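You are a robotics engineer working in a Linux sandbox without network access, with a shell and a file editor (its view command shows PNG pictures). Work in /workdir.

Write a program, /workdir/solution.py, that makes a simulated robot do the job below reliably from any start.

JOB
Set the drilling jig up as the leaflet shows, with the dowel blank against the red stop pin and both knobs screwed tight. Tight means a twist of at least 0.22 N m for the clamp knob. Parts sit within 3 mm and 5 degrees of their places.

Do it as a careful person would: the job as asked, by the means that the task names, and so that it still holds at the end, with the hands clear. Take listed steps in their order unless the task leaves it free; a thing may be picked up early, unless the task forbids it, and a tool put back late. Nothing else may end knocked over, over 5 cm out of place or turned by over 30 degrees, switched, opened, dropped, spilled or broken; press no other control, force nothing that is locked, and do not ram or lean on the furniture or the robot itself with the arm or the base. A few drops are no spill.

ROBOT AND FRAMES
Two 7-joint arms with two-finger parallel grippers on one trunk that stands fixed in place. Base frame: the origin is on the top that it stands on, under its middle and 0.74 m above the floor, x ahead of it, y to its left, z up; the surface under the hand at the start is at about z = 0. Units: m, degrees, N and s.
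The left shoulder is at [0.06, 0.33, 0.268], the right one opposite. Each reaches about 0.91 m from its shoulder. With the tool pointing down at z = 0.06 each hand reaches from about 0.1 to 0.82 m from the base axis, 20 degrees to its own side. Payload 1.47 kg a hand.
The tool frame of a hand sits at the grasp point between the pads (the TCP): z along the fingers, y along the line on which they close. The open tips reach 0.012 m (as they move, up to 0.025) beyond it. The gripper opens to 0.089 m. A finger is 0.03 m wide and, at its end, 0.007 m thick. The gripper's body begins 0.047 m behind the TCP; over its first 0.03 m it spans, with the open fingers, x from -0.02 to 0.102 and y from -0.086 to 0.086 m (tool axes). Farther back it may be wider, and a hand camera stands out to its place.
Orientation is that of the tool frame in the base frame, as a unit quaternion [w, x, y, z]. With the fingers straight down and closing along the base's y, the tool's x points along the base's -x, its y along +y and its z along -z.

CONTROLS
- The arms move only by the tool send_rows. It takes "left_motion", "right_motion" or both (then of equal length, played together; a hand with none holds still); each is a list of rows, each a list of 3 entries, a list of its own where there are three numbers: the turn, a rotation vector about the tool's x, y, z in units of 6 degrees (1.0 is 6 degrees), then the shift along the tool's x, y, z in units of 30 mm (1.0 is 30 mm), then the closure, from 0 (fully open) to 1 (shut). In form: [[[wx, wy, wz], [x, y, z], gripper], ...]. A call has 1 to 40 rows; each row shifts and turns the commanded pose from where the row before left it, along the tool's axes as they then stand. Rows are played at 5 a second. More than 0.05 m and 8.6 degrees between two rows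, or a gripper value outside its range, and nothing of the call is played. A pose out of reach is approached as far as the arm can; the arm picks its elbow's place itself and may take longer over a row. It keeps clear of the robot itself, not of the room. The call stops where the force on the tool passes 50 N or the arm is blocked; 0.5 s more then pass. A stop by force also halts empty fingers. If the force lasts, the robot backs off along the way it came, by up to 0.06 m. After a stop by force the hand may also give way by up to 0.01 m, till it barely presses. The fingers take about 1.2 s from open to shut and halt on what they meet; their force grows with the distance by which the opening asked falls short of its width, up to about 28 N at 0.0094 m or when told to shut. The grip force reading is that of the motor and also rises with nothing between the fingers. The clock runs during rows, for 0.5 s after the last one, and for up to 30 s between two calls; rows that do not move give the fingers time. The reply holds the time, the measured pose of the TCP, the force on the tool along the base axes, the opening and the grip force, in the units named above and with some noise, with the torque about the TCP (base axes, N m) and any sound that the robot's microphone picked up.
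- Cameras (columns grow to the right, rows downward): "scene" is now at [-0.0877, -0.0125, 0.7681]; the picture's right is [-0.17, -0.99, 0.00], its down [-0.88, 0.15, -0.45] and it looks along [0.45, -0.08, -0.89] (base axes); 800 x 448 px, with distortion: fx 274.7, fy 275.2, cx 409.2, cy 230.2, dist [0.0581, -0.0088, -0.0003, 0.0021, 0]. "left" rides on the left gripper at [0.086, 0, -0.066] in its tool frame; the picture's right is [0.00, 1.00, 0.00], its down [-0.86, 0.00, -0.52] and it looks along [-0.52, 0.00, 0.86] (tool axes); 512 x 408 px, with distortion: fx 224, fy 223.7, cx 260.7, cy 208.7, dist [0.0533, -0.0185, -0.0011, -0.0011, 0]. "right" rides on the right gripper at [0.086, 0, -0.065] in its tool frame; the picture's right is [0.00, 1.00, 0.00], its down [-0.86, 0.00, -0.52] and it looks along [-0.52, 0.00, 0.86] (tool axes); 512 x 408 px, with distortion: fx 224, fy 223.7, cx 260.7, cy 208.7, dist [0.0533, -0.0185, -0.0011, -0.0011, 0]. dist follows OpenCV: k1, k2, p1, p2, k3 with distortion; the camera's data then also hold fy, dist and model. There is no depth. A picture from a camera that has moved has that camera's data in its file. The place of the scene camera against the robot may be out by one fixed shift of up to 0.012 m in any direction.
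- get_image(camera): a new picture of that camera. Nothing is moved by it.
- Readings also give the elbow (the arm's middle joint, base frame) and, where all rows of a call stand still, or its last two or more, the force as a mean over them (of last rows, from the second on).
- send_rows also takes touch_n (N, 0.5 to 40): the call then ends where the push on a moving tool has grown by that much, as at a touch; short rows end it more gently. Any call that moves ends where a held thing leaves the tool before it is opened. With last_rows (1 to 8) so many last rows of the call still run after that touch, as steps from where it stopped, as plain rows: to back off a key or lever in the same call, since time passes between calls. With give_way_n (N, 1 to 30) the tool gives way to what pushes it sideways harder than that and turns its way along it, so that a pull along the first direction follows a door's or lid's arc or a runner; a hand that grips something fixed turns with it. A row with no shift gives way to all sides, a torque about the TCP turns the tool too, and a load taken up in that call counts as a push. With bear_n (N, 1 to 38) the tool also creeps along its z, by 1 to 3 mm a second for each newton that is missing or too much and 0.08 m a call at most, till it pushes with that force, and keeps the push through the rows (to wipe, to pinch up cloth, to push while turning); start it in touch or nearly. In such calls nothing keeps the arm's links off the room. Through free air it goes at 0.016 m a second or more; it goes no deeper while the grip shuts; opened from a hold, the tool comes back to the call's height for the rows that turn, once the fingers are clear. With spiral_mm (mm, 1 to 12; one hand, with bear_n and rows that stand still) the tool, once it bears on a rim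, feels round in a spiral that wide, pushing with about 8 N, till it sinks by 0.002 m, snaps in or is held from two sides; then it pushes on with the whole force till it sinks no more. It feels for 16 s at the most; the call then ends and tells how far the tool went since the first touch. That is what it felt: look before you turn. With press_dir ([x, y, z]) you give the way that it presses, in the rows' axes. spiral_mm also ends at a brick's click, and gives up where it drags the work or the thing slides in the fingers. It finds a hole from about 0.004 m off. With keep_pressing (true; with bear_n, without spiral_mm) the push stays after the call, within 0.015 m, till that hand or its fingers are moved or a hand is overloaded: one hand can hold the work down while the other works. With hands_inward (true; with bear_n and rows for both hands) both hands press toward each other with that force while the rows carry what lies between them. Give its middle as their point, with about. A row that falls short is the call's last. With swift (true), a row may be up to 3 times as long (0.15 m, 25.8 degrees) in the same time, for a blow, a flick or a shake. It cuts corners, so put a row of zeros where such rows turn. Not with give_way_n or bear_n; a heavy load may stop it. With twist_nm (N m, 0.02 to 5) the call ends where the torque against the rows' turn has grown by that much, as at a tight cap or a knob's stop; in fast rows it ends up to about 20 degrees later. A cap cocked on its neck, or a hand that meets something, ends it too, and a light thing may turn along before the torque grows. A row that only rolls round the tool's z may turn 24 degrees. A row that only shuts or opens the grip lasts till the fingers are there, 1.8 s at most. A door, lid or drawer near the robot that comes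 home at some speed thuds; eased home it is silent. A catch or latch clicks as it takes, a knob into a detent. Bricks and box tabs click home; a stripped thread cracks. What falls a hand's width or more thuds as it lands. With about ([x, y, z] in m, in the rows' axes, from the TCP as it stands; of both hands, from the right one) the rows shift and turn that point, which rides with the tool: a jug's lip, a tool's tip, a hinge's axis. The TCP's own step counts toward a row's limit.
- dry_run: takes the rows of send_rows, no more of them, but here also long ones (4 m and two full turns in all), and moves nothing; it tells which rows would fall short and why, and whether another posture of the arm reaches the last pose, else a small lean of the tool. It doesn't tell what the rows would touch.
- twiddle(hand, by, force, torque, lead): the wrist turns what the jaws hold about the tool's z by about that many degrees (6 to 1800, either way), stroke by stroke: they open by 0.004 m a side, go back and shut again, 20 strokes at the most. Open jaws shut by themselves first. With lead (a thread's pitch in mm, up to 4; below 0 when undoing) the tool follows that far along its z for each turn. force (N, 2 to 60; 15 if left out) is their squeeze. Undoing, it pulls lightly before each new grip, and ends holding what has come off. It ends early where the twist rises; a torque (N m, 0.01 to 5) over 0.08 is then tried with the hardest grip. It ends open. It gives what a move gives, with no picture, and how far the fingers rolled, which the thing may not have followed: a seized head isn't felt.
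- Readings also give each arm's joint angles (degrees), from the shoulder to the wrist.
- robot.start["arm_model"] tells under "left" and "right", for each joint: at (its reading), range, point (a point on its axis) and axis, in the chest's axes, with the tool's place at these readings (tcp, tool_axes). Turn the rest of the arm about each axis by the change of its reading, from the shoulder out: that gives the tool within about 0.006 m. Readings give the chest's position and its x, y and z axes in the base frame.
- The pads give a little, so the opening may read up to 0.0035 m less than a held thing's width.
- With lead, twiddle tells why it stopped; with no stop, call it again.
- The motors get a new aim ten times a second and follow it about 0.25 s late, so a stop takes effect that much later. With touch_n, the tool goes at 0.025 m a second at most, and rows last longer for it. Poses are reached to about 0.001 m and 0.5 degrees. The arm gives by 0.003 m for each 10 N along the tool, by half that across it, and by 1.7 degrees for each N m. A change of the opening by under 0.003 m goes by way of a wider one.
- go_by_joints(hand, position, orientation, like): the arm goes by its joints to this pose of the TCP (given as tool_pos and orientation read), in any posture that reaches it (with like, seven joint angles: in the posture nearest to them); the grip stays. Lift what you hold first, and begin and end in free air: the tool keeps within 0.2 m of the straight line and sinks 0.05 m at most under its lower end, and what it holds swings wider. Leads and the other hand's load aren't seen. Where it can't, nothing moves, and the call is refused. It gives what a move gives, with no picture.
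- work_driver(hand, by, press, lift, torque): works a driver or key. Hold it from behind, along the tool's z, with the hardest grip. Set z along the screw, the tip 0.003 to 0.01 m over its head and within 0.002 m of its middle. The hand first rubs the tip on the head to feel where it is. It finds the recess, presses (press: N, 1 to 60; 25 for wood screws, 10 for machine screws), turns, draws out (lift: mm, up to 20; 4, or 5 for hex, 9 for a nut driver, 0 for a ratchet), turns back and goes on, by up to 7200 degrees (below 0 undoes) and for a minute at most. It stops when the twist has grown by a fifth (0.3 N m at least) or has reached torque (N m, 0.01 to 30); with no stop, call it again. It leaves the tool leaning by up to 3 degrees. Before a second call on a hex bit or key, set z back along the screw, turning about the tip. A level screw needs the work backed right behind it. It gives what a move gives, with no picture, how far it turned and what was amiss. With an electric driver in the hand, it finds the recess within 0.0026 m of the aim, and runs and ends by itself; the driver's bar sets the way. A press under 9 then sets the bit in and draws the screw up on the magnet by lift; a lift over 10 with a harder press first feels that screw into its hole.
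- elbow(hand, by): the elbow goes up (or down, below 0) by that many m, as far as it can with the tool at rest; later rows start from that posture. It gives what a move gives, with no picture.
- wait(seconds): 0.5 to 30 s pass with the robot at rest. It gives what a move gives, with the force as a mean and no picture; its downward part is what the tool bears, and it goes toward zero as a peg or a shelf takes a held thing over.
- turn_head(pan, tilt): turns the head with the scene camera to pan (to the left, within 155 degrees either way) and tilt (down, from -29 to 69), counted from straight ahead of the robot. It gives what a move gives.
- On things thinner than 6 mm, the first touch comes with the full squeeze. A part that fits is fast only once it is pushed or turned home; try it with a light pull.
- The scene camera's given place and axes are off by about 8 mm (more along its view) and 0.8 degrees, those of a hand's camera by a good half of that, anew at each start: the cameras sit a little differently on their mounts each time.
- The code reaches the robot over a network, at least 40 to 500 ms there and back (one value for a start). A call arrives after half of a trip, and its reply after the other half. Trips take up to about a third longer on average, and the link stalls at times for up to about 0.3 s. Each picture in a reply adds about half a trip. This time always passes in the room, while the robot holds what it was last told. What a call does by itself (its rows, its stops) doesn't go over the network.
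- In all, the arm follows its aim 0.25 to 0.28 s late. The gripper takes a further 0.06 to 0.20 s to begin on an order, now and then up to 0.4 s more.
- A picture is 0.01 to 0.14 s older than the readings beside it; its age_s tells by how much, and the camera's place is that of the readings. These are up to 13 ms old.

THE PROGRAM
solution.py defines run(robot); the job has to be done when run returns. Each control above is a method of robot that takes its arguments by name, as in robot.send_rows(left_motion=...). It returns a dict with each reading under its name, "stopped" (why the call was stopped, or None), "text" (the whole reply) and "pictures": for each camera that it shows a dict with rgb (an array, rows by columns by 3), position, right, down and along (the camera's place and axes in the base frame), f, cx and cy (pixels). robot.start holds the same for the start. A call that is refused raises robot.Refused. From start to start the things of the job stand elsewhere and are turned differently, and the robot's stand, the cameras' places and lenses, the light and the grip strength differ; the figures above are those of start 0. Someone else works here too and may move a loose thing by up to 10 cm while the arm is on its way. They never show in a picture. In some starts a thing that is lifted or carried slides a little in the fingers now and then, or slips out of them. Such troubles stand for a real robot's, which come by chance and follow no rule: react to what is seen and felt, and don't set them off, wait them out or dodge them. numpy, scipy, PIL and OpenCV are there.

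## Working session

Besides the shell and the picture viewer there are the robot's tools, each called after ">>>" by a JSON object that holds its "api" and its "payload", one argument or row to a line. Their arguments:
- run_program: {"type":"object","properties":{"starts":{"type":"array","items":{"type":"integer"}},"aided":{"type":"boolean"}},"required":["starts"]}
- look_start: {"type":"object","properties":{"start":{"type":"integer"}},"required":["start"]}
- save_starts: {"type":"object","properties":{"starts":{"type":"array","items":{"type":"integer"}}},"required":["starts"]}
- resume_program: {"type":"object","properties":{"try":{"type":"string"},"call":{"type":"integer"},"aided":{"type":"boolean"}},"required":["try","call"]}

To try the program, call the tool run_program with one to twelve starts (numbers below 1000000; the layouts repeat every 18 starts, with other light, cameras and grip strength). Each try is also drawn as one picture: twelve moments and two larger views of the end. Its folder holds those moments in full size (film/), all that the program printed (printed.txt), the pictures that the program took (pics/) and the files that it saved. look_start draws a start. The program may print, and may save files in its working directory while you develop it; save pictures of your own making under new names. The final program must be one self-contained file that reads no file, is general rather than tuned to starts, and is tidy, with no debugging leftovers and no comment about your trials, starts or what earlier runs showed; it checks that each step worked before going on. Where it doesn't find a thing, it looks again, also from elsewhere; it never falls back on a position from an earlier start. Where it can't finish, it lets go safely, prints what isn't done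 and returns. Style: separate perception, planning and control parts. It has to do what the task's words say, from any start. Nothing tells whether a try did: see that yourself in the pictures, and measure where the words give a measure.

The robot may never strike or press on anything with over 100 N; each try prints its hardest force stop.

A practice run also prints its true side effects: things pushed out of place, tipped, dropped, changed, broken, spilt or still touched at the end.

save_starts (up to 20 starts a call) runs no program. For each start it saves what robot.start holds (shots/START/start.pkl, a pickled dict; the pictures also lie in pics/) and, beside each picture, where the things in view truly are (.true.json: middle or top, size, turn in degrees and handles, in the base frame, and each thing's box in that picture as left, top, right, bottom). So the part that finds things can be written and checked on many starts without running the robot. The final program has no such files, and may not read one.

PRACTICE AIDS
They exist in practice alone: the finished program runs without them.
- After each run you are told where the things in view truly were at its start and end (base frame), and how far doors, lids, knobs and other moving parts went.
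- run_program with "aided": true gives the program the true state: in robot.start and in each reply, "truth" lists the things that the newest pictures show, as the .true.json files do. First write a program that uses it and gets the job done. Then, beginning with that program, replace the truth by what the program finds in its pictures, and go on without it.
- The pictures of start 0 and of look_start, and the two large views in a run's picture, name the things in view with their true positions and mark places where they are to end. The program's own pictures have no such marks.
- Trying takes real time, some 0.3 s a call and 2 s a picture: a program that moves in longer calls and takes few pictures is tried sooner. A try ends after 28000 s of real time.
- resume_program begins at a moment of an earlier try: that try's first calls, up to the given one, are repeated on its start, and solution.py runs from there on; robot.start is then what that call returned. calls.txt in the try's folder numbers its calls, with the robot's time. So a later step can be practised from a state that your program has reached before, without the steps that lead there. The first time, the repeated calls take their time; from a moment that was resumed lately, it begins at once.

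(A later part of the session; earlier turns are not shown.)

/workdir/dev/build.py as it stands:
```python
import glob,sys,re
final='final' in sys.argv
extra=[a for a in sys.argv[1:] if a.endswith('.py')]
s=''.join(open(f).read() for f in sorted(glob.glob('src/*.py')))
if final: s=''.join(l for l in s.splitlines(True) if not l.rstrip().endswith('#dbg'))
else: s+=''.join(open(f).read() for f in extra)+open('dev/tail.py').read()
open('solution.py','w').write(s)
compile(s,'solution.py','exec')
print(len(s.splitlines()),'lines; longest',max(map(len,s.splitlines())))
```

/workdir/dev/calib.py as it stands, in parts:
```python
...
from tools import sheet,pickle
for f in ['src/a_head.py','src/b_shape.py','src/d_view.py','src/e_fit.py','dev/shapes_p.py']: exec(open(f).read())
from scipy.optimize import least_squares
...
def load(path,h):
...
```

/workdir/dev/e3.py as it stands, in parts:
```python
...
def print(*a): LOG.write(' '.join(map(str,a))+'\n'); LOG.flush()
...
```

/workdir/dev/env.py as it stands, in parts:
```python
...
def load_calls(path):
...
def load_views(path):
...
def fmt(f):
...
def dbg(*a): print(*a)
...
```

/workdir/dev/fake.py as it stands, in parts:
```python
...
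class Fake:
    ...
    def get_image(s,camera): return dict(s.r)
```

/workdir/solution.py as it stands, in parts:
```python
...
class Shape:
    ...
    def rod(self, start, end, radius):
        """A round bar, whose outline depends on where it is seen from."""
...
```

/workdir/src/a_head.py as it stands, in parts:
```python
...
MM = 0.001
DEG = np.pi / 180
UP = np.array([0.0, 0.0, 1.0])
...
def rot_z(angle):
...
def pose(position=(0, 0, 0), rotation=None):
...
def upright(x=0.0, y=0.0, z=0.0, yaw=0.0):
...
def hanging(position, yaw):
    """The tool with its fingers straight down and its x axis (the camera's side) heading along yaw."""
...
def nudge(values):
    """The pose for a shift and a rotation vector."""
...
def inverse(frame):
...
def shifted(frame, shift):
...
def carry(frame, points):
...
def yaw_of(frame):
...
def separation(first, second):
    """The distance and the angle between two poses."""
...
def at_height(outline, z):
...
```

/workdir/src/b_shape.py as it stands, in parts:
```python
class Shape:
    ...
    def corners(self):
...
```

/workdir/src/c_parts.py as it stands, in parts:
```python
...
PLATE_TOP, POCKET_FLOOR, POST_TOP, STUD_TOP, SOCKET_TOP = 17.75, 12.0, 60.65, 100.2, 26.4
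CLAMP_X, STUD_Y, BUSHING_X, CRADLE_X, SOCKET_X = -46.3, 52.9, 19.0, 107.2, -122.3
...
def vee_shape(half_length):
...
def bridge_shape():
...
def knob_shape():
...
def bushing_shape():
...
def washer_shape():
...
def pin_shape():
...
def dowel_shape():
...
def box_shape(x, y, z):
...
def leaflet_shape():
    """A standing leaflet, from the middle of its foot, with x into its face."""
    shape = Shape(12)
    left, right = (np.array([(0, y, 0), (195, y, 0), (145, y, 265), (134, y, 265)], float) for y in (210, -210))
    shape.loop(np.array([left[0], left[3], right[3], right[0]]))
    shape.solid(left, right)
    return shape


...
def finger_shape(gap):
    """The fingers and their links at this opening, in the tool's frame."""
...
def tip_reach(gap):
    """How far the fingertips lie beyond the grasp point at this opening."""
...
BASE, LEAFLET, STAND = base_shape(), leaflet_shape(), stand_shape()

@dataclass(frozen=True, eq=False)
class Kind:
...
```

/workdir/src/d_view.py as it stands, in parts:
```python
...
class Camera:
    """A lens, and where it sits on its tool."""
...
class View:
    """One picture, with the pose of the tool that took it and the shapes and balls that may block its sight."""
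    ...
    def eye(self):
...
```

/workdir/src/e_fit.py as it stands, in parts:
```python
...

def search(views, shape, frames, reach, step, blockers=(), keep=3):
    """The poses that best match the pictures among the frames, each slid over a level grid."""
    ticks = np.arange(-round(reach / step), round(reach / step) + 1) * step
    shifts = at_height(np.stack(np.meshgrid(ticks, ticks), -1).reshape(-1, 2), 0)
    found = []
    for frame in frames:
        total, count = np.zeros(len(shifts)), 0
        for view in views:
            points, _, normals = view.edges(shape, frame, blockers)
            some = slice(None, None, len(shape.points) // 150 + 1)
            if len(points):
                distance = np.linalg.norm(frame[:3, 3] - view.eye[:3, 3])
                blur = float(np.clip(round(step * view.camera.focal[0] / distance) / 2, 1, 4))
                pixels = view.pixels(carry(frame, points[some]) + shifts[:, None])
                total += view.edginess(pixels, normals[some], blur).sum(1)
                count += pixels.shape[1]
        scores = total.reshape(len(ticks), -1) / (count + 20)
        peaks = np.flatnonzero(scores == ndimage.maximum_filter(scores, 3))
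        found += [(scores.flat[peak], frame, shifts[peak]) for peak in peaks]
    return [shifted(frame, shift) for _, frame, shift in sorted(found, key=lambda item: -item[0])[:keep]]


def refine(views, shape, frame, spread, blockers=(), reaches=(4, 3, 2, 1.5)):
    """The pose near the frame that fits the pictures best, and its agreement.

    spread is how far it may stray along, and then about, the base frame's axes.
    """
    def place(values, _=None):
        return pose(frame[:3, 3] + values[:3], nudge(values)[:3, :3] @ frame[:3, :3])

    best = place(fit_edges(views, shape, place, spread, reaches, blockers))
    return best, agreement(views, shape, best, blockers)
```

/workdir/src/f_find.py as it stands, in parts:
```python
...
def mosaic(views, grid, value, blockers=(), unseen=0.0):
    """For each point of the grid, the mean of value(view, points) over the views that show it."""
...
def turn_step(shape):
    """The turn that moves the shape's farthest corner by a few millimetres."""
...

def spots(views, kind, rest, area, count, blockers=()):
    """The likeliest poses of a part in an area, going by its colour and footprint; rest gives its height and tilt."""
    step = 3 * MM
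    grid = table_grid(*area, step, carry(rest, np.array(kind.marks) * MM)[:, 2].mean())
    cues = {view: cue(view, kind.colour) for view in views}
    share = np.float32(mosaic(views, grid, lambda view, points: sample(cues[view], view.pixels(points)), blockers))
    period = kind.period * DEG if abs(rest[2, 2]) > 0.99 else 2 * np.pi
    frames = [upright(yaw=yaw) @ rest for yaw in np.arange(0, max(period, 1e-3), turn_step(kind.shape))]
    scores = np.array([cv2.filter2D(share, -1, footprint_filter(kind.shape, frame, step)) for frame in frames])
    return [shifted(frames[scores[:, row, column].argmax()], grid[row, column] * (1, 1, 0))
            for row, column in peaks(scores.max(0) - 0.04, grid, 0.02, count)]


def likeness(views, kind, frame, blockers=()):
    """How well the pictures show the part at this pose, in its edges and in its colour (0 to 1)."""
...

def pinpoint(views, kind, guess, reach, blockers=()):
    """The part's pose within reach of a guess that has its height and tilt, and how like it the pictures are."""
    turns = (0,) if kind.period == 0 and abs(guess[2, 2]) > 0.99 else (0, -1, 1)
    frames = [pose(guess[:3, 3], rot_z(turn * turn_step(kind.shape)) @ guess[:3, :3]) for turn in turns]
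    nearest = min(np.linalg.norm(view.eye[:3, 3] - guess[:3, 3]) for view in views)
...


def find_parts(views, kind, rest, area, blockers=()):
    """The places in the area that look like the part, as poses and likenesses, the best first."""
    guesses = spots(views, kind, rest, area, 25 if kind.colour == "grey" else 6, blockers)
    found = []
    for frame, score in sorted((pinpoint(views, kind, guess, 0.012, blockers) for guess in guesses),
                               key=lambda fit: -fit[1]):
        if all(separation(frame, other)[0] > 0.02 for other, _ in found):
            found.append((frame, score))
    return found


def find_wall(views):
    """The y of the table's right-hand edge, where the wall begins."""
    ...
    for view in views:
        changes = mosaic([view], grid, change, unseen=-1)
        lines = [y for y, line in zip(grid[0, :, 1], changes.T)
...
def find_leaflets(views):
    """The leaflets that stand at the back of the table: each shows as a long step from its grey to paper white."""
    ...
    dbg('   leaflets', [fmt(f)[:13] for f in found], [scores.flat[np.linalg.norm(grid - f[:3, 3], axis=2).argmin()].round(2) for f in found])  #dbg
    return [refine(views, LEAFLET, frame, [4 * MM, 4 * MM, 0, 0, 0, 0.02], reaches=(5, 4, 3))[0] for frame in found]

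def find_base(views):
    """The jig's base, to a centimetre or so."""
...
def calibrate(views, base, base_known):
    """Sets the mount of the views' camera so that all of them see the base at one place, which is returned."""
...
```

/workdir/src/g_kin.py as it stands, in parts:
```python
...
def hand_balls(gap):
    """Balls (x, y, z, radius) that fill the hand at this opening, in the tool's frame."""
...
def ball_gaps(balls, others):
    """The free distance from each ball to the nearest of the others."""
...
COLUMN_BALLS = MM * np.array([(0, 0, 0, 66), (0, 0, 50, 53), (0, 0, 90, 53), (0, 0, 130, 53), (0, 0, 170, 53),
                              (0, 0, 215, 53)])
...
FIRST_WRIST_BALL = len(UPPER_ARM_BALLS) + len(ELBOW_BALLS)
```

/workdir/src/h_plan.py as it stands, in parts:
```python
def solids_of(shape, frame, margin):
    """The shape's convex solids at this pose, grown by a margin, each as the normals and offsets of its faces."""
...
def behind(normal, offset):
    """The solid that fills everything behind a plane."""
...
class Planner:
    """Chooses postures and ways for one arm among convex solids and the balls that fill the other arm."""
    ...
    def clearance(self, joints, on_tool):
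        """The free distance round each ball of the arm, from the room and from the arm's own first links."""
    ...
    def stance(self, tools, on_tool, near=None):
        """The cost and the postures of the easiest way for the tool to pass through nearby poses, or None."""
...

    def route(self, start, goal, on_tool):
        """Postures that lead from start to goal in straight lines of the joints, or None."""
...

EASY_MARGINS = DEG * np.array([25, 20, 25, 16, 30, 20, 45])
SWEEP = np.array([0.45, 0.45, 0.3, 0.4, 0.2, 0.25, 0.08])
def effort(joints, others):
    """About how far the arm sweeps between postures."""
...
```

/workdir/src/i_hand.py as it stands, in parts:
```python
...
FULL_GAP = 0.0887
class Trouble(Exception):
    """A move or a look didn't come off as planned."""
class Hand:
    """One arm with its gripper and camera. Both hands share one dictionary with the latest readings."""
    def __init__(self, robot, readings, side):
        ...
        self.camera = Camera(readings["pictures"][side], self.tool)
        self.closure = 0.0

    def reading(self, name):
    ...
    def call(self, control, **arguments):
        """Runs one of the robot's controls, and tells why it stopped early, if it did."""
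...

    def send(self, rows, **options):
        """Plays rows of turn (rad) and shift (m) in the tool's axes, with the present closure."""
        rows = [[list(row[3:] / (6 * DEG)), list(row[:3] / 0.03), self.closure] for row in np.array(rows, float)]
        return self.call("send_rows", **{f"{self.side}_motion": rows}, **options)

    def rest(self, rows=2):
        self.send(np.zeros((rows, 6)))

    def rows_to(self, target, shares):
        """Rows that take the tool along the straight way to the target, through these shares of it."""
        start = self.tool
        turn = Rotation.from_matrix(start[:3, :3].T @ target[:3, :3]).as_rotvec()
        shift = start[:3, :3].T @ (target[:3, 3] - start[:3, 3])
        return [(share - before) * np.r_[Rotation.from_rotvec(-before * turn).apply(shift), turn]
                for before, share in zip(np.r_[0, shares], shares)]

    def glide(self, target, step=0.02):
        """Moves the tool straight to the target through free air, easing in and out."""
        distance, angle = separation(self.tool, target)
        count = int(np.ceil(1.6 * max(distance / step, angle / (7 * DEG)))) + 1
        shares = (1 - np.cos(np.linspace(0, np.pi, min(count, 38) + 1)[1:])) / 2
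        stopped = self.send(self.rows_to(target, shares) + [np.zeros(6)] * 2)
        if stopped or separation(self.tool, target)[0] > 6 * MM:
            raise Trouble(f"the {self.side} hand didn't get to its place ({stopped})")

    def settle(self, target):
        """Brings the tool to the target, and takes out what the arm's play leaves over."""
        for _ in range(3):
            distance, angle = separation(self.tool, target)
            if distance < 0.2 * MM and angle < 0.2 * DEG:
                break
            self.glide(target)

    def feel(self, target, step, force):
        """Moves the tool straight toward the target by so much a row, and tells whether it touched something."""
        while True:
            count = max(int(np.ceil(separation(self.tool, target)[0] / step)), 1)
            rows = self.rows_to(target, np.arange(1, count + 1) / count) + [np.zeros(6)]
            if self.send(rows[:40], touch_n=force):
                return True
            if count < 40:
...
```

View /workdir/tmp/a.png

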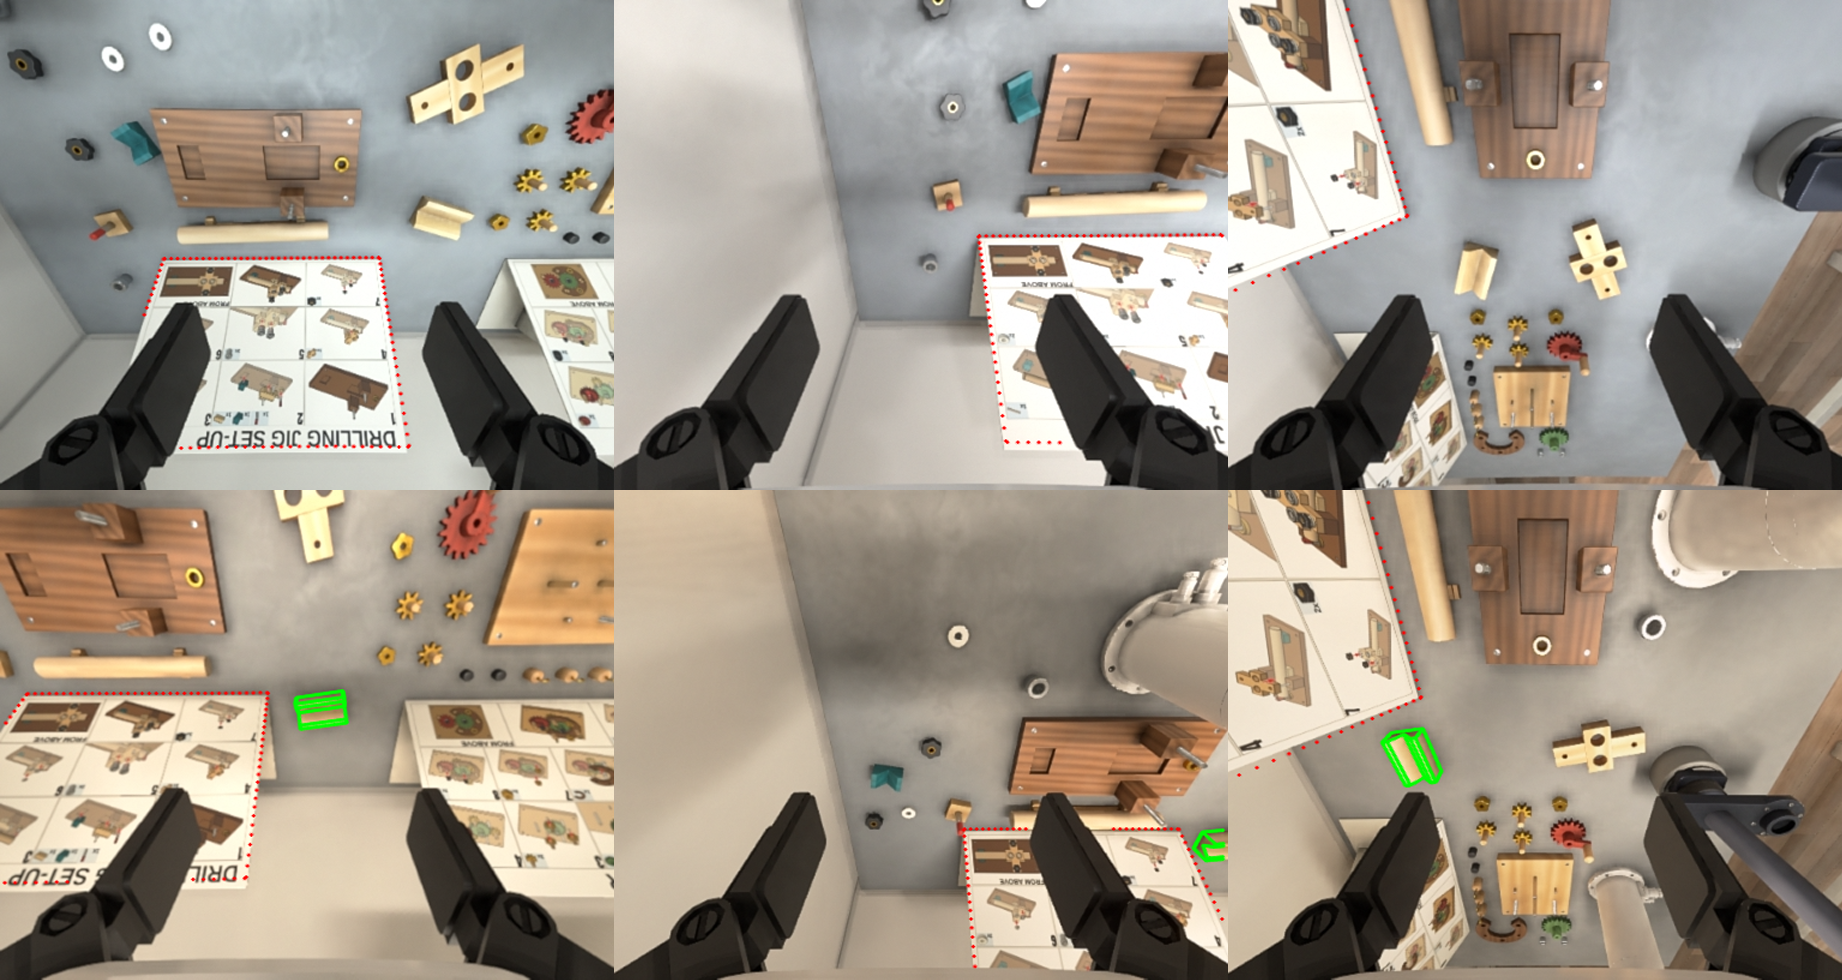

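```bash
cd /workdir && python3 - <<'E'
s=open('src/c_parts.py').read()
s=s.replace("(195, y, 0), (145, y, 265), (134, y, 265)","(195, y, 0), (150, y, 265), (140, y, 265)")
a=s.index('@dataclass(frozen=True, eq=False)')
s=s[:a]+'''@dataclass(frozen=True)
class Pinch:
    """A way to hold a standing part from above, in its own frame (mm and degrees)."""
    tips: tuple     # the point midway between the fingertips
    heading: float  # of the tool's x axis
    width: float
    cost: float = 0.0

    @property
    def tool(self):
        return hanging(np.array(self.tips) * MM + tip_reach(self.width * MM) * UP, self.heading * DEG)


@dataclass(frozen=True, eq=False)
class Kind:
    """A sort of part. Its frame has the origin under its middle, as it stands in the jig."""
    name: str
    shape: Shape
    colour: str
    marks: list          # points (mm) that show in its colour from any side
    period: float        # the turn about z (degrees) that leaves it looking the same; 0 if any does
    pinches: tuple = ()
    perch: float = 0.0   # how high (mm) its holder keeps it above the table


def mirrored(x, y, z):
    return [(x, y, z), (-x, y, z), (x, -y, z), (-x, -y, z)]


JIG = Kind("base", BASE, "brown", mirrored(60, 40, 17), 360)
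PIN_STAND = Kind("pin stand", box_shape(40, 40, 16), "pale wood", mirrored(13, 13, 12), 90)
BACKER = Kind("backer", vee_shape(41.8), "pale wood", mirrored(25, 15, 18), 180,
              (Pinch((0, 0, 8), 90, 83.6), Pinch((30, 0, 11), 0, 49.8, 2), Pinch((30, 0, 11), 180, 49.8, 2)))
CRADLE = Kind("tail cradle", vee_shape(14.9), "teal", mirrored(6, 16, 18), 180,
              (Pinch((0, 0, 11), 0, 49.8), Pinch((0, 0, 8.5), 90, 29.8, 0.5)))
PIN = Kind("stop pin", pin_shape(), "red", [(0, 0, z) for z in (44, 48, 52)], 0, (Pinch((0, 0, 39), 0, 11.8),), 4)
DOWEL = Kind("dowel blank", dowel_shape(), "pale wood", [(x, 0, 16) for x in (-110, -30, 30, 110)], 180,
             (Pinch((7, 0, 8), 0, 32), Pinch((7, 0, 8), 180, 32)), 12)
BRIDGE = Kind("guide bridge", bridge_shape(), "pale wood", mirrored(10, 35, 11) + mirrored(34, 14, 11), 180,
              (Pinch((0, 0, 4), 90, 79.6), Pinch((0, 38, 4), 90, 36, 3), Pinch((0, 38, 4), -90, 36, 3)))
BUSHING = Kind("drill bushing", bushing_shape(), "grey", mirrored(8, 8, 26), 0, (Pinch((0, 0, 22), 0, 27.4),))
WASHER = Kind("washer", washer_shape(), "grey", mirrored(6, 6, 6), 0, (Pinch((0, 0, 1.3), 0, 26),))
KNOB = Kind("clamp knob", knob_shape(), "grey", mirrored(8, 8, 16), 60, (Pinch((0, 0, 4), 0, 29),))
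DOWEL_REST = box_shape(174, 46, 12)


@dataclass(eq=False)
class Part:
    """One part of the kit, with its seat in the jig's frame (mm) and the height at which it meets what guides it."""
    kind: Kind
    seat: tuple
    entry: float
    frame: np.ndarray = None  # where it was last seen
    seated: bool = False


def kit():
    """The parts in the order of the leaflet's steps."""
    dowel_foot = POCKET_FLOOR + 11.7 + 16 * (np.sqrt(2) - 1)
    bridge_foot = max(dowel_foot + 32, POST_TOP)
    bridge_top = bridge_foot + 22
    return [Part(BACKER, (CLAMP_X, 0, POCKET_FLOOR), PLATE_TOP),
            Part(CRADLE, (CRADLE_X, 0, POCKET_FLOOR), PLATE_TOP),
            Part(PIN, (SOCKET_X, 0, 8), SOCKET_TOP),
            Part(DOWEL, (SOCKET_X + 5.9 + 127, 0, dowel_foot), dowel_foot + 6),
            Part(BRIDGE, (CLAMP_X, 0, bridge_foot), STUD_TOP),
            *(Part(BUSHING, (CLAMP_X + x, 0, bridge_top - 21), bridge_top) for x in (-BUSHING_X, BUSHING_X)),
            *(Part(WASHER, (CLAMP_X, y, bridge_top), STUD_TOP) for y in (-STUD_Y, STUD_Y)),
            *(Part(KNOB, (CLAMP_X, y, bridge_top + 7.8), STUD_TOP) for y in (-STUD_Y, STUD_Y))]
'''
open('src/c_parts.py','w').write(s)

s=open('src/e_fit.py').read()
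s=s.replace('''def search(views, shape, frames, reach, step, blockers=(), keep=3):
    """The poses that best match the pictures among the frames, each slid over a level grid."""
    ticks = np.arange(-round(reach / step), round(reach / step) + 1) * step
    shifts = at_height(np.stack(np.meshgrid(ticks, ticks), -1).reshape(-1, 2), 0)
''','''def search(views, shape, frames, reach, step, blockers=(), keep=3, axes=np.eye(3)[:2]):
    """The poses that best match the pictures among the frames, each slid over a grid along two axes."""
    ticks = np.arange(-round(reach / step), round(reach / step) + 1) * step
    shifts = np.stack(np.meshgrid(ticks, ticks), -1).reshape(-1, 2) @ axes
''')
s=s.replace('''def refine(views, shape, frame, spread, blockers=(), reaches=(4, 3, 2, 1.5)):''','''def refine(views, shape, frame, spread, blockers=(), reaches=(4, 3, 2, 1.5), axes=np.eye(3)):''')
s=s.replace("and then about, the base frame's axes.","and then about, the axes.")
s=s.replace("pose(frame[:3, 3] + values[:3], nudge(values)[:3, :3] @ frame[:3, :3])","pose(frame[:3, 3] + values[:3] @ axes, Rotation.from_rotvec(values[3:] @ axes).as_matrix() @ frame[:3, :3])")
open('src/e_fit.py','w').write(s)

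s=open('src/f_find.py').read()
a=s.index('def pinpoint(');b=s.index('def find_parts')
s=s[:a]+'''def pinpoint(views, kind, guess, reach, swing, blockers=()):
    """The part's pose within reach and swing of a guess that has its height and tilt, and how like it the pictures are."""
    swing, step = min(swing, period_of(kind, guess) / 2), turn_step(kind.shape)
    turns = np.arange(-round(swing / step), round(swing / step) + 1) * step
    frames = [pose(guess[:3, 3], rot_z(turn) @ guess[:3, :3]) for turn in turns]
    grain = np.clip(min(np.linalg.norm(view.eye[:3, 3] - guess[:3, 3]) for view in views) / 100, 1.5 * MM, 3 * MM)
    fits = [refine(views, kind.shape, frame, [3 * MM, 3 * MM, 0, 0, 0, min(swing, 0.1)], blockers, (3, 2, 1.5, 1.5))[0]
            for frame in search(views, kind.shape, frames, reach, grain, blockers)]
    return max([(frame, likeness(views, kind, frame, blockers)) for frame in fits], key=lambda fit: fit[1])


def find_in_hand(view, kind, guess, blockers):
    """The pose of a held part, which may have slid or swung between the pads, and how like it the picture is."""
    axes, pads = view.tool[:3, :3].T, carry(view.tool, (0, 0, 0.012))
    frames = [pose(pads) @ nudge(np.r_[0, 0, 0, swing * DEG * axes[1]]) @ pose(-pads) @ guess
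              for swing in range(-24, 25, 4)]
    spread = [1.5 * MM, 0.3 * MM, 1.5 * MM, 0.002, 0.02, 0.002]
    fits = []
    for frame in [guess] + search([view], kind.shape, frames, 0.012, 1.5 * MM, blockers, 4, axes[::2]):
        frame = refine([view], kind.shape, frame, spread, blockers, (4, 3, 2, 1.5, 1.5), axes)[0]
        fits.append((frame, likeness([view], kind, frame, blockers)))
    dbg('   in hand', *[fmt(inverse(guess) @ f) + ' %.2f' % s for f, s in fits[:3]])  #dbg
    best = max(fits, key=lambda fit: fit[1])
    return best if best[1] > fits[0][1] + 0.05 else fits[0]


'''+s[b:]
s=s.replace('''    found = []
    for frame, score in sorted((pinpoint(views, kind, guess, 0.012, blockers) for guess in guesses),
                               key=lambda fit: -fit[1]):
''','''    swing = (6 if kind is DOWEL else 60) * DEG
    fits, found = [pinpoint(views, kind, guess, 0.012, swing, blockers) for guess in guesses], []
    for frame, score in sorted(fits, key=lambda fit: -fit[1]):
''')
s=s.replace('''    period = kind.period * DEG if abs(rest[2, 2]) > 0.99 else 2 * np.pi
    frames = [upright(yaw=yaw) @ rest for yaw in np.arange(0, max(period, 1e-3), turn_step(kind.shape))]
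''','''    frames = [upright(yaw=yaw) @ rest for yaw in np.arange(0, period_of(kind, rest) + 1e-3, turn_step(kind.shape))]
''')
s=s.replace('''def spots(''','''def period_of(kind, frame):
    """The turn about the vertical that leaves a part in this pose looking the same."""
    return kind.period * DEG if abs(frame[2, 2]) > 0.99 else 2 * np.pi


def spots(''')
s=s.replace("def find_wall(views):","def find_wall(views, blockers):").replace("mosaic([view], grid, change, unseen=-1)","mosaic([view], grid, change, blockers, unseen=-1)")
s=s.replace("[4 * MM, 4 * MM, 0, 0, 0, 0.02], reaches=(5, 4, 3))","[4 * MM, 10 * MM, 0, 0, 0, 0.02], reaches=(8, 6, 4, 3))")
open('src/f_find.py','w').write(s)

s=open('src/h_plan.py').read()
a=s.index('    def route(');b=s.index('EASY_MARGINS = ')
s=s[:a]+'''    def raised(self, joints):
        """The nearest posture with the tool somewhat higher."""
        postures = self.arm.postures(shifted(self.arm.tool(joints), 0.07 * UP), 5 * DEG)
        return min(postures, key=lambda posture: effort(posture, joints), default=joints)

    def route(self, start, goal, on_tool):
        """Postures that lead from start to goal in straight lines of the joints, or None."""
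        pinched = [np.minimum(self.clearance(end, on_tool) - 2 * MM, 0) for end in (start, goal)]

        def free(first, last):
            joints = np.linspace(first, last, int(effort(first, last) / 0.012) + 2)
            allowed = [(effort(joints, end) < 0.25)[:, None] * depth for end, depth in zip((start, goal), pinched)]
            return np.all(self.clearance(joints, on_tool) >= np.minimum(*allowed))

        trees = [[[end], [end, above]] if free(end, above := self.raised(end)) else [[end]] for end in (start, goal)]
        way = next((out + back[::-1] for out in trees[0] for back in trees[1] if free(out[-1], back[-1])), None)
        chance = np.random.default_rng(0)
        for attempt in range(0 if way else 1200):
            grown, other = trees[attempt % 2], trees[1 - attempt % 2]
            wish = start + chance.random() * (goal - start) + chance.normal(size=7) * min(0.1 + attempt / 200, 1.2)
            wish = np.clip(wish, self.arm.limits[:, 0] + 6 * DEG, self.arm.limits[:, 1] - 6 * DEG)
            branch = min(grown, key=lambda branch: effort(branch[-1], wish))
            tip = branch[-1] + (wish - branch[-1]) * min(1, chance.uniform(0.1, 0.5) / effort(wish, branch[-1]))
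            if free(branch[-1], tip):
                grown.append(branch + [tip])
                facing = min(other, key=lambda branch: effort(branch[-1], tip))
                if free(tip, facing[-1]):
                    way = (grown[-1] + facing[::-1])[::-1 if attempt % 2 else 1]
                    break
        if way is None:
            return None
        kept = [0]
        while kept[-1] < len(way) - 1:
            kept.append(next(index for index in range(len(way) - 1, kept[-1], -1)
                             if index == kept[-1] + 1 or free(way[kept[-1]], way[index])))
        return [way[index] for index in kept[1:]]


'''+s[b:]
s+='''

class Room:
    """What is known of the table: the wall beside it, the leaflets, the jig, the parts and their holders."""

    def __init__(self):
        self.wall, self.base, self.leaflets, self.holders, self.parts = None, None, [], {}, kit()
        self.doubt = 12 * MM

    @property
    def back(self):
        return min([frame[0, 3] + 0.193 for frame in self.leaflets], default=0.55)

    @property
    def area(self):
        return (0.0, self.back), (self.wall, self.base[1, 3] + 0.5)

    def seat(self, part):
        return self.base @ pose(np.array(part.seat) * MM)

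    def fixtures(self):
        return [(LEAFLET, frame) for frame in self.leaflets] + ([] if self.base is None else [(BASE, self.base)])

    def things(self, but=None):
        return self.fixtures() + [(part.kind.shape, part.frame) for part in self.parts
                                  if part.frame is not None and part is not but]

    def solids(self, but=None, passing=False):
        """All that the arm must keep clear of; in passing, it keeps above whatever else may lie on the table."""
        solids = [behind(UP, PASSING_HEIGHT if passing else 0.0), behind((0, 1, 0), self.wall + 2 * MM + self.doubt),
                  behind((-1, 0, 0), 8 * MM + self.doubt - self.back), *solids_of(STAND, np.eye(4), 10 * MM)]
        for shape, frame in self.things(but) + list(self.holders.values()):
            margin = (4 * MM + self.doubt if shape is LEAFLET else 0.5 * MM) + (8 * MM if passing else 0)
            solids += solids_of(shape, frame, margin)
        return solids


PASSING_HEIGHT = 0.066


def load_balls(shape, grip):
    """Points all over a held thing, as balls in the tool's frame."""
    points = carry(grip, np.vstack([shape.corners[::2], shape.points[::6]] + [rod[0] for rod in shape.rods]))
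    return np.c_[points, np.zeros(len(points))]


def turns_of(period):
    """The turns about its z axis that bring a part with this period into a like pose."""
    return [upright(yaw=yaw * DEG) for yaw in range(0, 360, period or 15)]


def viewpoints(point, height, heading):
    """Poses of the tool at this height from which its camera looks down on the point, each with a cost."""
    for turn, slant in itertools.product((0, -20, 20, -40, 40), (15, 0, 28, 38)):
        yaw, ahead = (heading + turn) * DEG, (height + 0.066) * np.tan(slant * DEG) - 0.086
        yield hanging(np.r_[point[:2], height] + ahead * rot_z(yaw)[:, 0], yaw), abs(turn) / 30 + abs(slant - 15) / 20
'''
open('src/h_plan.py','w').write(s)

s=open('src/i_hand.py').read()
s=s.replace("        self.closure = 0.0\n","        self.aim, self.closure = self.tool, 0.0\n        self.load, self.grip = None, None  # the part held, and its pose in the tool's frame\n")
a=s.index('    def send(');
s=s[:a]+'''    def send(self, rows, **options):
        """Plays rows of shift (m) and turn (rad) in the tool's axes, and keeps track of the pose they aim at."""
        motion = [[list(row[3:] / (6 * DEG)), list(row[:3] / 0.03), self.closure] for row in np.array(rows, float)]
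        stopped = self.call("send_rows", **{f"{self.side}_motion": motion}, **options)
        for row in rows:
            self.aim = self.aim @ nudge(row)
        if stopped or "bear_n" in options or separation(self.aim, self.tool)[0] > 6 * MM:
            self.aim = self.tool
        return stopped

    def rest(self, rows=2):
        self.send(np.zeros((rows, 6)))

    def rows_to(self, target, shares):
        """Rows that take the tool along the straight way to the target, through these shares of it."""
        way = inverse(self.aim) @ target
        turn = Rotation.from_matrix(way[:3, :3]).as_rotvec()
        return [(share - before) * np.r_[Rotation.from_rotvec(-before * turn).apply(way[:3, 3]), turn]
                for before, share in zip(np.r_[0, shares], shares)]

    def glide(self, target, step=0.02):
        """Moves the tool straight to the target through free air, easing in and out."""
        distance, angle = separation(self.aim, target)
        count = int(np.ceil(1.6 * max(distance / step, angle / (7 * DEG)))) + 1
        shares = (1 - np.cos(np.linspace(0, np.pi, min(count, 38) + 1)[1:])) / 2
        stopped = self.send(self.rows_to(target, shares) + [np.zeros(6)] * 2)
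        if stopped or separation(self.tool, target)[0] > 4 * MM:
            raise Trouble(f"the {self.side} hand didn't get to its place ({stopped})")

    def feel(self, target, step, force):
        """Moves the tool straight toward the target by so much a row, and tells whether it touched something."""
        while True:
            count = max(int(np.ceil(separation(self.aim, target)[0] / step)), 1)
            rows = self.rows_to(target, np.arange(1, count + 1) / count) + [np.zeros(6)]
            if self.send(rows[:40], touch_n=force):
                return True
            if count < 40:
                return False

    def swing(self, route):
        """Goes by the joints through the postures, in legs so short that the arm can only take the planned way."""
        for start, goal in zip([self.joints] + route, route):
            legs = int(np.ceil(np.max(np.abs(goal - start) / LONGEST_LEG)))
            for joints in np.linspace(start, goal, legs + 1)[1:]:
                tool = self.arm.tool(joints)
                stopped = self.call("go_by_joints", hand=self.side, position=list(tool[:3, 3]), like=list(joints / DEG),
                                    orientation=list(np.roll(Rotation.from_matrix(tool[:3, :3]).as_quat(), 1)))
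                self.aim = self.tool if stopped else tool
                if stopped:
                    raise Trouble(f"the {self.side} arm was stopped on its way ({stopped})")
        self.rest()

    def open_to(self, gap):
        closure = float(np.clip(1 - gap / FULL_GAP, 0, 1))
        if closure != self.closure:
            self.closure = closure
            self.rest(3)

    def shut(self):
        self.closure = 1.0
        self.rest(4)

    def balls(self):
        """The balls that fill the hand and what it holds, in the tool's frame."""
        held = [] if self.load is None else [load_balls(self.load.kind.shape, self.grip)]
        return np.vstack([hand_balls(self.gap), *held])

    def bulk(self, joints=None):
        """The balls that fill the whole arm, in this posture or the present one."""
        return np.vstack([self.arm.column, self.arm.balls(self.joints if joints is None else joints, self.balls())])

    def view(self, picture, other):
        """A picture of this hand's camera, with both arms where they are now."""
        links = self.bulk()[:len(COLUMN_BALLS) + FIRST_WRIST_BALL]
        return View(picture["rgb"], self.camera, self.tool, [(finger_shape(self.gap), self.tool)],
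                    np.vstack([links, other.bulk()]))


LONGEST_LEG = DEG * np.array([45, 35, 45, 35, 60, 50, 200])
'''
open('src/i_hand.py','w').write(s)
E
cat > src/j_crew.py <<'E'


class Crew:
    """Both hands at work in the room: one moves while the other waits at its rest."""

    def __init__(self, robot, room):
        self.robot, self.room, self.readings = robot, room, dict(robot.start)
        self.left, self.right = (Hand(robot, self.readings, side) for side in ("left", "right"))
        self.rests = {}

    def other(self, hand):
        return self.left if hand is self.right else self.right

    def look(self, hand):
        return hand.view(self.robot.get_image(camera=hand.side)["pictures"][hand.side], self.other(hand))

    def planner(self, hand, but=None):
        """Plans the hand's work for when the other one is at its rest."""
        other = self.other(hand)
        return Planner(hand.arm, self.room.solids(but), other.bulk(self.rests.get(other)))

    def choose_rest(self, hand):
        """A posture high on the hand's own side, well away from the column of air over the jig."""
        outward = 1 if hand is self.left else -1
        planner = Planner(hand.arm, self.room.solids(), self.other(hand).arm.column)
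        over_jig = np.array([(*carry(self.room.base, (x, 0, z)), 0) for x in (-0.12, 0, 0.12) for z in (0.2, 0.3, 0.4)])
        options = []
        for bearing, reach, height in itertools.product(range(-10, 91, 10), (0.17, 0.25), (0.34, 0.44)):
            yaw = outward * bearing * DEG
            tool = hanging(hand.arm.shoulder * (1, 1, 0) + reach * rot_z(yaw)[:, 0] + height * UP, yaw)
            if stance := planner.stance([tool], hand_balls(FULL_GAP)):
                room = ball_gaps(hand.bulk(stance[1][0]), over_jig).min()
                options.append((stance[0] + 30 * max(0.25 - room, 0) + abs(bearing) / 100, stance[1][0]))
        if not options:
            raise Trouble(f"there is no room for the {hand.side} arm")
        self.rests[hand] = min(options, key=lambda option: option[0])[1]

    def go(self, hand, joints):
        """Takes the arm to a posture by a free way."""
        planner = Planner(hand.arm, self.room.solids(hand.load, passing=True), self.other(hand).bulk())
        route = planner.route(hand.joints, joints, hand.balls())
        dbg(' go', hand.side, fmt(hand.arm.tool(joints)), np.round(joints / DEG), 'route', route and len(route))  #dbg
        if route is None:
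            raise Trouble(f"there is no free way for the {hand.side} arm")
        hand.swing(route)

    def park(self, hand):
        if effort(hand.joints, self.rests[hand]) > 0.15:
            self.go(hand, self.rests[hand])

    def look_at(self, hand, point, height, heading, most=6.0):
        """A picture of the point from about this height and heading, or None if the arm can't easily take one."""
        planner, options = self.planner(hand), []
        for tool, cost in viewpoints(point, height, heading):
            if stance := planner.stance([tool], hand.balls(), hand.joints):
                options.append((stance[0] + cost, stance[1][0]))
        cost, joints = min(options, key=lambda option: option[0], default=(np.inf, None))
        if cost > most:
            dbg(' no view', hand.side, point, height, heading, cost)  #dbg
            return None
        self.park(self.other(hand))
        self.go(hand, joints)
        return self.look(hand)
E
cat > src/k_job.py <<'E'


# ======================================================================================================================
# The job
# ======================================================================================================================

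SURE = 0.4
# Where each hand looks first: the point from the jig's middle, and the tool's height and heading.
SURVEY = {"right": [(0.1, 0, 0.3, 0), (0, 0, 0.17, -90), (0, 0, 0.17, -20), (0, 0, 0.17, 50), (0, -0.05, 0.3, 90),
                    (0.08, -0.27, 0.3, 90), (-0.1, -0.27, 0.3, 0), (-0.1, 0, 0.3, 0)],
          "left": [(-0.05, 0.25, 0.3, 0), (0.12, 0.25, 0.3, 0), (0, 0.05, 0.3, 90), (0, 0, 0.17, 70), (0, 0, 0.17, -20),
                   (0, 0, 0.17, -110)]}


class Job:
    def __init__(self, robot):
        self.room = Room()
        self.crew = Crew(robot, self.room)
        self.hands = [self.crew.right, self.crew.left]

    def survey(self):
        crew, room, pictures = self.crew, self.room, self.crew.readings["pictures"]
        first = {hand: hand.view(pictures[hand.side], crew.other(hand)) for hand in self.hands}
        scene = View(pictures["scene"]["rgb"], Camera(pictures["scene"], np.eye(4)), np.eye(4),
                     balls=np.vstack([hand.bulk() for hand in self.hands]))
        room.base, room.leaflets = find_base([*first.values(), scene]), find_leaflets([*first.values(), scene])
        room.wall = find_wall([first[crew.right]], room.fixtures())
        for hand in self.hands:
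            crew.choose_rest(hand)
        views = {}
        for hand in self.hands:
            found = [crew.look_at(hand, room.base[:2, 3] + (x, y), *way) for x, y, *way in SURVEY[hand.side]]
            views[hand] = [view for view in found if view]
            room.base = calibrate(views[hand], room.base, hand is not self.hands[0])
            views[hand].append(first[hand])
            if hand is crew.right:
                room.wall, room.doubt = find_wall(views[hand], room.fixtures()), 0.0
        views = sum(views.values(), [])
        room.leaflets = find_leaflets(views)
        for kind in dict.fromkeys(part.kind for part in room.parts):
            found = find_parts(views, kind, upright(z=kind.perch * MM), room.area, room.things())
            dbg(' found', kind.name, *[fmt(f) + ' %.2f' % s for f, s in found[:3]])  #dbg
            for part, (frame, score) in zip([part for part in room.parts if part.kind is kind], found):
                part.frame = frame if score > SURE else None
                if kind is DOWEL:
                    room.holders[kind] = (DOWEL_REST, upright(*frame[:2, 3], 0, yaw_of(frame)))
                if kind is PIN:
                    stand = pinpoint(views, PIN_STAND, upright(*frame[:2, 3]), 0.003, np.pi, room.things())[0]
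                    room.holders[kind] = (PIN_STAND.shape, stand)

    def pick_stance(self, hand, planner, part, pinch):
        options = []
        for turn in turns_of(part.kind.period):
            tool = part.frame @ turn @ pinch.tool
            above = shifted(tool, (PASSING_HEIGHT + 0.012 - part.frame[2, 3]) * UP)
            for spare in (0.012, 0.006):
                opening = min(pinch.width * MM + spare, FULL_GAP)
                if stance := planner.stance([above, tool], hand_balls(opening), hand.joints):
                    options.append((stance[0] + (0.012 - spare) * 200, stance[1][0], turn, opening))
                    break
        return min(options, key=lambda option: option[0], default=None)

    def place_stance(self, hand, planner, part, grip, width, near):
        options = []
        for turn in turns_of(0 if part.kind is KNOB else part.kind.period):
            tool = self.room.seat(part) @ turn @ inverse(grip)
            above = shifted(tool, (max(part.entry * MM + 0.014, PASSING_HEIGHT + 0.012) - part.seat[2] * MM) * UP)
            if stance := planner.stance([above, tool], hand_balls(min(width + 0.006, FULL_GAP)), near):
                options.append((stance[0], stance[1][0], turn))
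        return min(options, key=lambda option: option[0], default=None)

    def choose(self, part):
        options = []
        for hand in self.hands:
            planner = self.crew.planner(hand, part)
            for pinch in part.kind.pinches:
                pick = self.pick_stance(hand, planner, part, pinch)
                place = pick and self.place_stance(hand, planner, part, inverse(pinch.tool), pinch.width * MM, pick[1])
                dbg('   option', hand.side, pinch.tips, pinch.heading, pick and round(pick[0], 1), place and round(place[0], 1))  #dbg
                if place:
                    options.append((pick[0] + place[0] + pinch.cost, hand, pinch, *pick[1:]))
        if not options:
            raise Trouble(f"no hand can take the {part.kind.name} to its place")
        return min(options, key=lambda option: option[0])[1:]

    def pick(self, part):
        crew, room = self.crew, self.room
        hand, pinch, joints, turn, opening = self.choose(part)
        crew.park(crew.other(hand))
        hand.open_to(opening)
        crew.go(hand, joints)
        above, view = hand.aim, crew.look(hand)
        frame, score = pinpoint([view], part.kind, part.frame, 0.006, turn_step(part.kind.shape), room.things(part))
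        dbg(' seen', fmt(frame), fmt(inverse(part.frame) @ frame), round(score, 2))  #dbg
        if score < SURE:
            raise Trouble(f"the {part.kind.name} isn't where it was")
        part.frame = frame
        tool = frame @ turn @ pinch.tool
        hand.glide(shifted(tool, (above[2, 3] - tool[2, 3]) * UP))
        if hand.feel(tool, 4 * MM, 5):
            raise Trouble("touched on the way down")
        hand.shut()
        hand.load, hand.grip = part, inverse(hand.tool) @ frame @ turn
        hand.grip[1, 3] = inverse(pinch.tool)[1, 3]
        if abs(hand.gap - pinch.width * MM + 1.5 * MM) > 3 * MM:
            raise Trouble("wrong width")
        hand.glide(shifted(hand.aim, (above[2, 3] - tool[2, 3]) * UP), 0.012)
        return hand, pinch

    def place(self, hand, part, pinch):
        crew, room = self.crew, self.room
        _, joints, turn = self.place_stance(hand, crew.planner(hand, part), part, hand.grip, pinch.width * MM, hand.joints)
        crew.go(hand, joints)
        above, view = hand.aim, crew.look(hand)
        frame, score = find_in_hand(view, part.kind, view.tool @ hand.grip, ())
        hand.grip = inverse(view.tool) @ frame
        seat = room.seat(part) @ turn
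        if part.kind is DOWEL:
            seat = shifted(seat, 3 * MM * room.base[:3, 0])

        def at(height):
            return shifted(seat, (height * MM - seat[2, 3]) * UP) @ inverse(hand.grip)

        def height():
            where = inverse(room.base) @ hand.tool @ hand.grip
            dbg('   at', np.round(where[:3, 3] / MM - (*part.seat[:2], 0), 1), 'entry', part.entry, 'seat', round(part.seat[2], 1))  #dbg
            return where[2, 3] / MM

        hand.glide(at(part.entry + 8))
        hand.feel(at(part.entry + 3), 2 * MM, 3)
        height()
        touched = hand.feel(at(part.entry - 4), 1 * MM, 3)
        if height() > part.entry - 2.5 and touched:
            hand.send(np.zeros((5, 6)), bear_n=6, spiral_mm=3)
            height()
        if part.kind is KNOB:
            return self.screw(hand, part, height)
        hand.feel(at(part.seat[2] - 6), 1.5 * MM, 4)
        height()
        hand.rest(3)
        height()
        if part.kind is DOWEL:
            hand.glide(shifted(hand.aim, 0.7 * MM * UP))
            hand.feel(shifted(hand.aim, -8 * MM * room.base[:3, 0]), 0.6 * MM, 3)
            height()
        frame = hand.tool @ hand.grip
        hand.open_to(pinch.width * MM + 0.008)
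        hand.load = None
        hand.glide(shifted(hand.aim, 0.05 * UP), 0.012)
        view = crew.look(hand)
        part.frame = room.seat(part) @ turn
        seen, score = refine([view], part.kind.shape, frame, [2 * MM] * 3 + [0.03] * 3, room.things(part))
        dbg(' placed', fmt(inverse(room.base) @ seen), part.seat, round(score, 2))  #dbg
        part.seated = True

    def screw(self, hand, part, height):
        for _ in range(3):
            for sign in (1,):
                hand.send([np.r_[0, 0, 0, 0, 0, sign * 10 * DEG]] * 6 + [np.zeros(6)], bear_n=4, twist_nm=0.2)
                height()
        hand.open_to(0.04)
        hand.send([np.r_[0, 0, 0, 0, 0, -20 * DEG]] * 9 + [np.zeros(6)])
        self.crew.look(hand)
        hand.call("twiddle", hand=hand.side, by=720, lead=1.25, torque=0.35)
        height()
        self.crew.look(hand)
        raise Trouble("end of experiment")

    def run(self):
        self.survey()
        for part in self.room.parts:
            dbg('==', part.kind.name)  #dbg
            hand, pinch = self.pick(part)
            self.place(hand, part, pinch)


def run(robot):
    Job(robot).run()
E
python3 dev/build.py
cat > dev/replay.py <<'E'
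# replays a recorded try offline as long as the calls agree in kind
class Replay:
    class Refused(Exception): pass
    def __init__(s,path,echo=False): s.C=load_calls(path);s.start=s.C[0][2];s.n=0;s.echo=echo
    def __getattr__(s,name):
        def f(**k):
            s.n+=1
            if s.n>=len(s.C) or s.C[s.n][0]!=name: raise SystemExit(f'diverged at {s.n}: {name}')
            r=s.C[s.n][2]
            if isinstance(r,str): raise s.Refused(r)
            return r
        return f
E
cat > tmp/t.py <<'E'
exec(open('dev/env.py').read());exec(open('dev/fake.py').read())
cal=pickle.load(open('tmp/cal5.pkl','rb'))
KN={'grooved backer':BACKER,'tail cradle':CRADLE,'stop pin':PIN,'dowel blank':DOWEL,'guide bridge':BRIDGE,'drill bushing':BUSHING,'thick washer':WASHER,'clamp knob':KNOB}
for s in (7,):
    H,V,C=load_views(f'runs/005_start{s}')
    b,H['right'].camera.mount,H['left'].camera.mount=cal[s]
    views=V['right']+V['left'];L=find_leaflets(views);print([fmt(f) for f in L])
    job=Job(Fake(s));room=job.room;room.base=b;room.leaflets=L;room.wall=find_wall(V['right'],room.fixtures());room.doubt=0
    for h in job.hands: job.crew.choose_rest(h);print(fmt(h.arm.tool(job.crew.rests[h])),job.crew.rests[h]/DEG)
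    for kind in dict.fromkeys(p.kind for p in room.parts):
        t=time.time();F=find_parts(views,kind,upright(z=kind.perch*MM),room.area,room.things());print(kind.name,*[fmt(f)[:22]+' %.2f'%s for f,s in F[:3]],round(time.time()-t,1))
        for p,(f,sc) in zip([p for p in room.parts if p.kind is kind],F): p.frame=f
    for p in room.parts:
        t=time.time();print(p.kind.name);job.choose(p);print(round(time.time()-t,1));p.frame=room.seat(p)
E
python3 tmp/t.py
```

```text
1523 lines; longest 268
   leaflets ['[522.0 552.0 ', '[522.0 -132.0'] [np.float64(0.86), np.float64(0.78)]
['[524.2 544.2 0.0 | -0.1 0.0 -0.0]', '[523.6 -132.4 0.0 | -0.2 0.0 0.0]']
   wall [-576. -578. -574. -576. -578. -578.]
[190.2 -439.3 440.0 | -40.0 -0.0 180.0] [-40.    -51.726  -0.    120.566  -0.    111.16    0.   ]
[230.0 330.0 340.0 | 0.0 0.0 180.0] [  0.    -61.207   0.    141.959   0.     99.248  -0.   ]
backer [429.8 167.4 0.0 | 72. 0.65 [451.1 -196.2 0.0 | 92 0.21 [453.1 -224.8 0.0 | 94 0.19 6.4
tail cradle [308.4 -311.0 -0.0 | 1 0.64 6.3
stop pin [441.0 -400.5 4.0 | -0 0.60 [540.0 374.4 4.0 | -0. 0.20 [253.3 299.9 4.0 | 0.0 0.04 3.5
dowel blank [450.2 -152.7 12.0 | 9 0.67 [449.1 -124.6 12.0 | 9 0.46 [451.2 -183.4 12.0 | 9 0.40 5.6
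guide bridge [238.8 150.5 -0.0 | 22 0.76 [221.9 162.5 -0.0 | 88 0.16 [254.2 177.7 -0.0 | 10 0.13 9.9
drill bushing [154.0 -429.5 0.0 | 0. 0.61 [566.0 -427.1 -0.0 | - 0.55 [671.3 297.6 0.0 | 0.0 0.30 13.2
washer [207.7 -310.1 -0.0 | - 0.89 [184.6 -241.9 -0.0 | - 0.89 [91.5 292.6 0.0 | -0.0 0.32 12.8
clamp knob [318.6 -389.3 -0.0 | 2 0.25 [159.2 -424.8 0.0 | 47 0.25 [213.2 -303.6 -0.0 | 3 0.24 18.3
backer
   option right (0, 0, 8) 90 2.1 1.6
   option right (30, 0, 11) 0 2.3 None
   option right (30, 0, 11) 180 2.1 None
   option left (0, 0, 8) 90 1.1 1.2
   option left (30, 0, 11) 0 0.9 None
   option left (30, 0, 11) 180 1.0 None
0.3
tail cradle
   option right (0, 0, 11) 0 3.1 0.5
   option right (0, 0, 8.5) 90 4.8 1.1
   option left (0, 0, 11) 0 2.1 0.5
   option left (0, 0, 8.5) 90 3.5 1.1
0.3
stop pin
   option right (0, 0, 39) 0 1.1 1.1
   option left (0, 0, 39) 0 None None
1.0
dowel blank
   option right (7, 0, 8) 0 1.5 0.5
   option right (7, 0, 8) 180 1.5 0.7
   option left (7, 0, 8) 0 0.8 0.4
   option left (7, 0, 8) 180 0.8 1.7
0.2
guide bridge
   option right (0, 0, 4) 90 2.0 0.9
   option right (0, 38, 4) 90 1.9 0.7
   option right (0, 38, 4) -90 2.1 0.8
   option left (0, 0, 4) 90 2.3 1.0
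   option left (0, 38, 4) 90 1.4 0.9
   option left (0, 38, 4) -90 3.4 1.3
0.4
drill bushing
   option right (0, 0, 22) 0 5.1 2.9
   option left (0, 0, 22) 0 None None
0.9
drill bushing
   option right (0, 0, 22) 0 1.2 1.9
   option left (0, 0, 22) 0 None None
0.6
washer
   option right (0, 0, 1.3) 0 5.9 2.4
   option left (0, 0, 1.3) 0 None None
1.0
washer
   option right (0, 0, 1.3) 0 5.7 3.0
   option left (0, 0, 1.3) 0 None None
0.8
clamp knob
   option right (0, 0, 4) 0 1.8 1.1
   option left (0, 0, 4) 0 None None
0.7
clamp knob
   option right (0, 0, 4) 0 4.8 2.2
   option left (0, 0, 4) 0 None None
0.5
```

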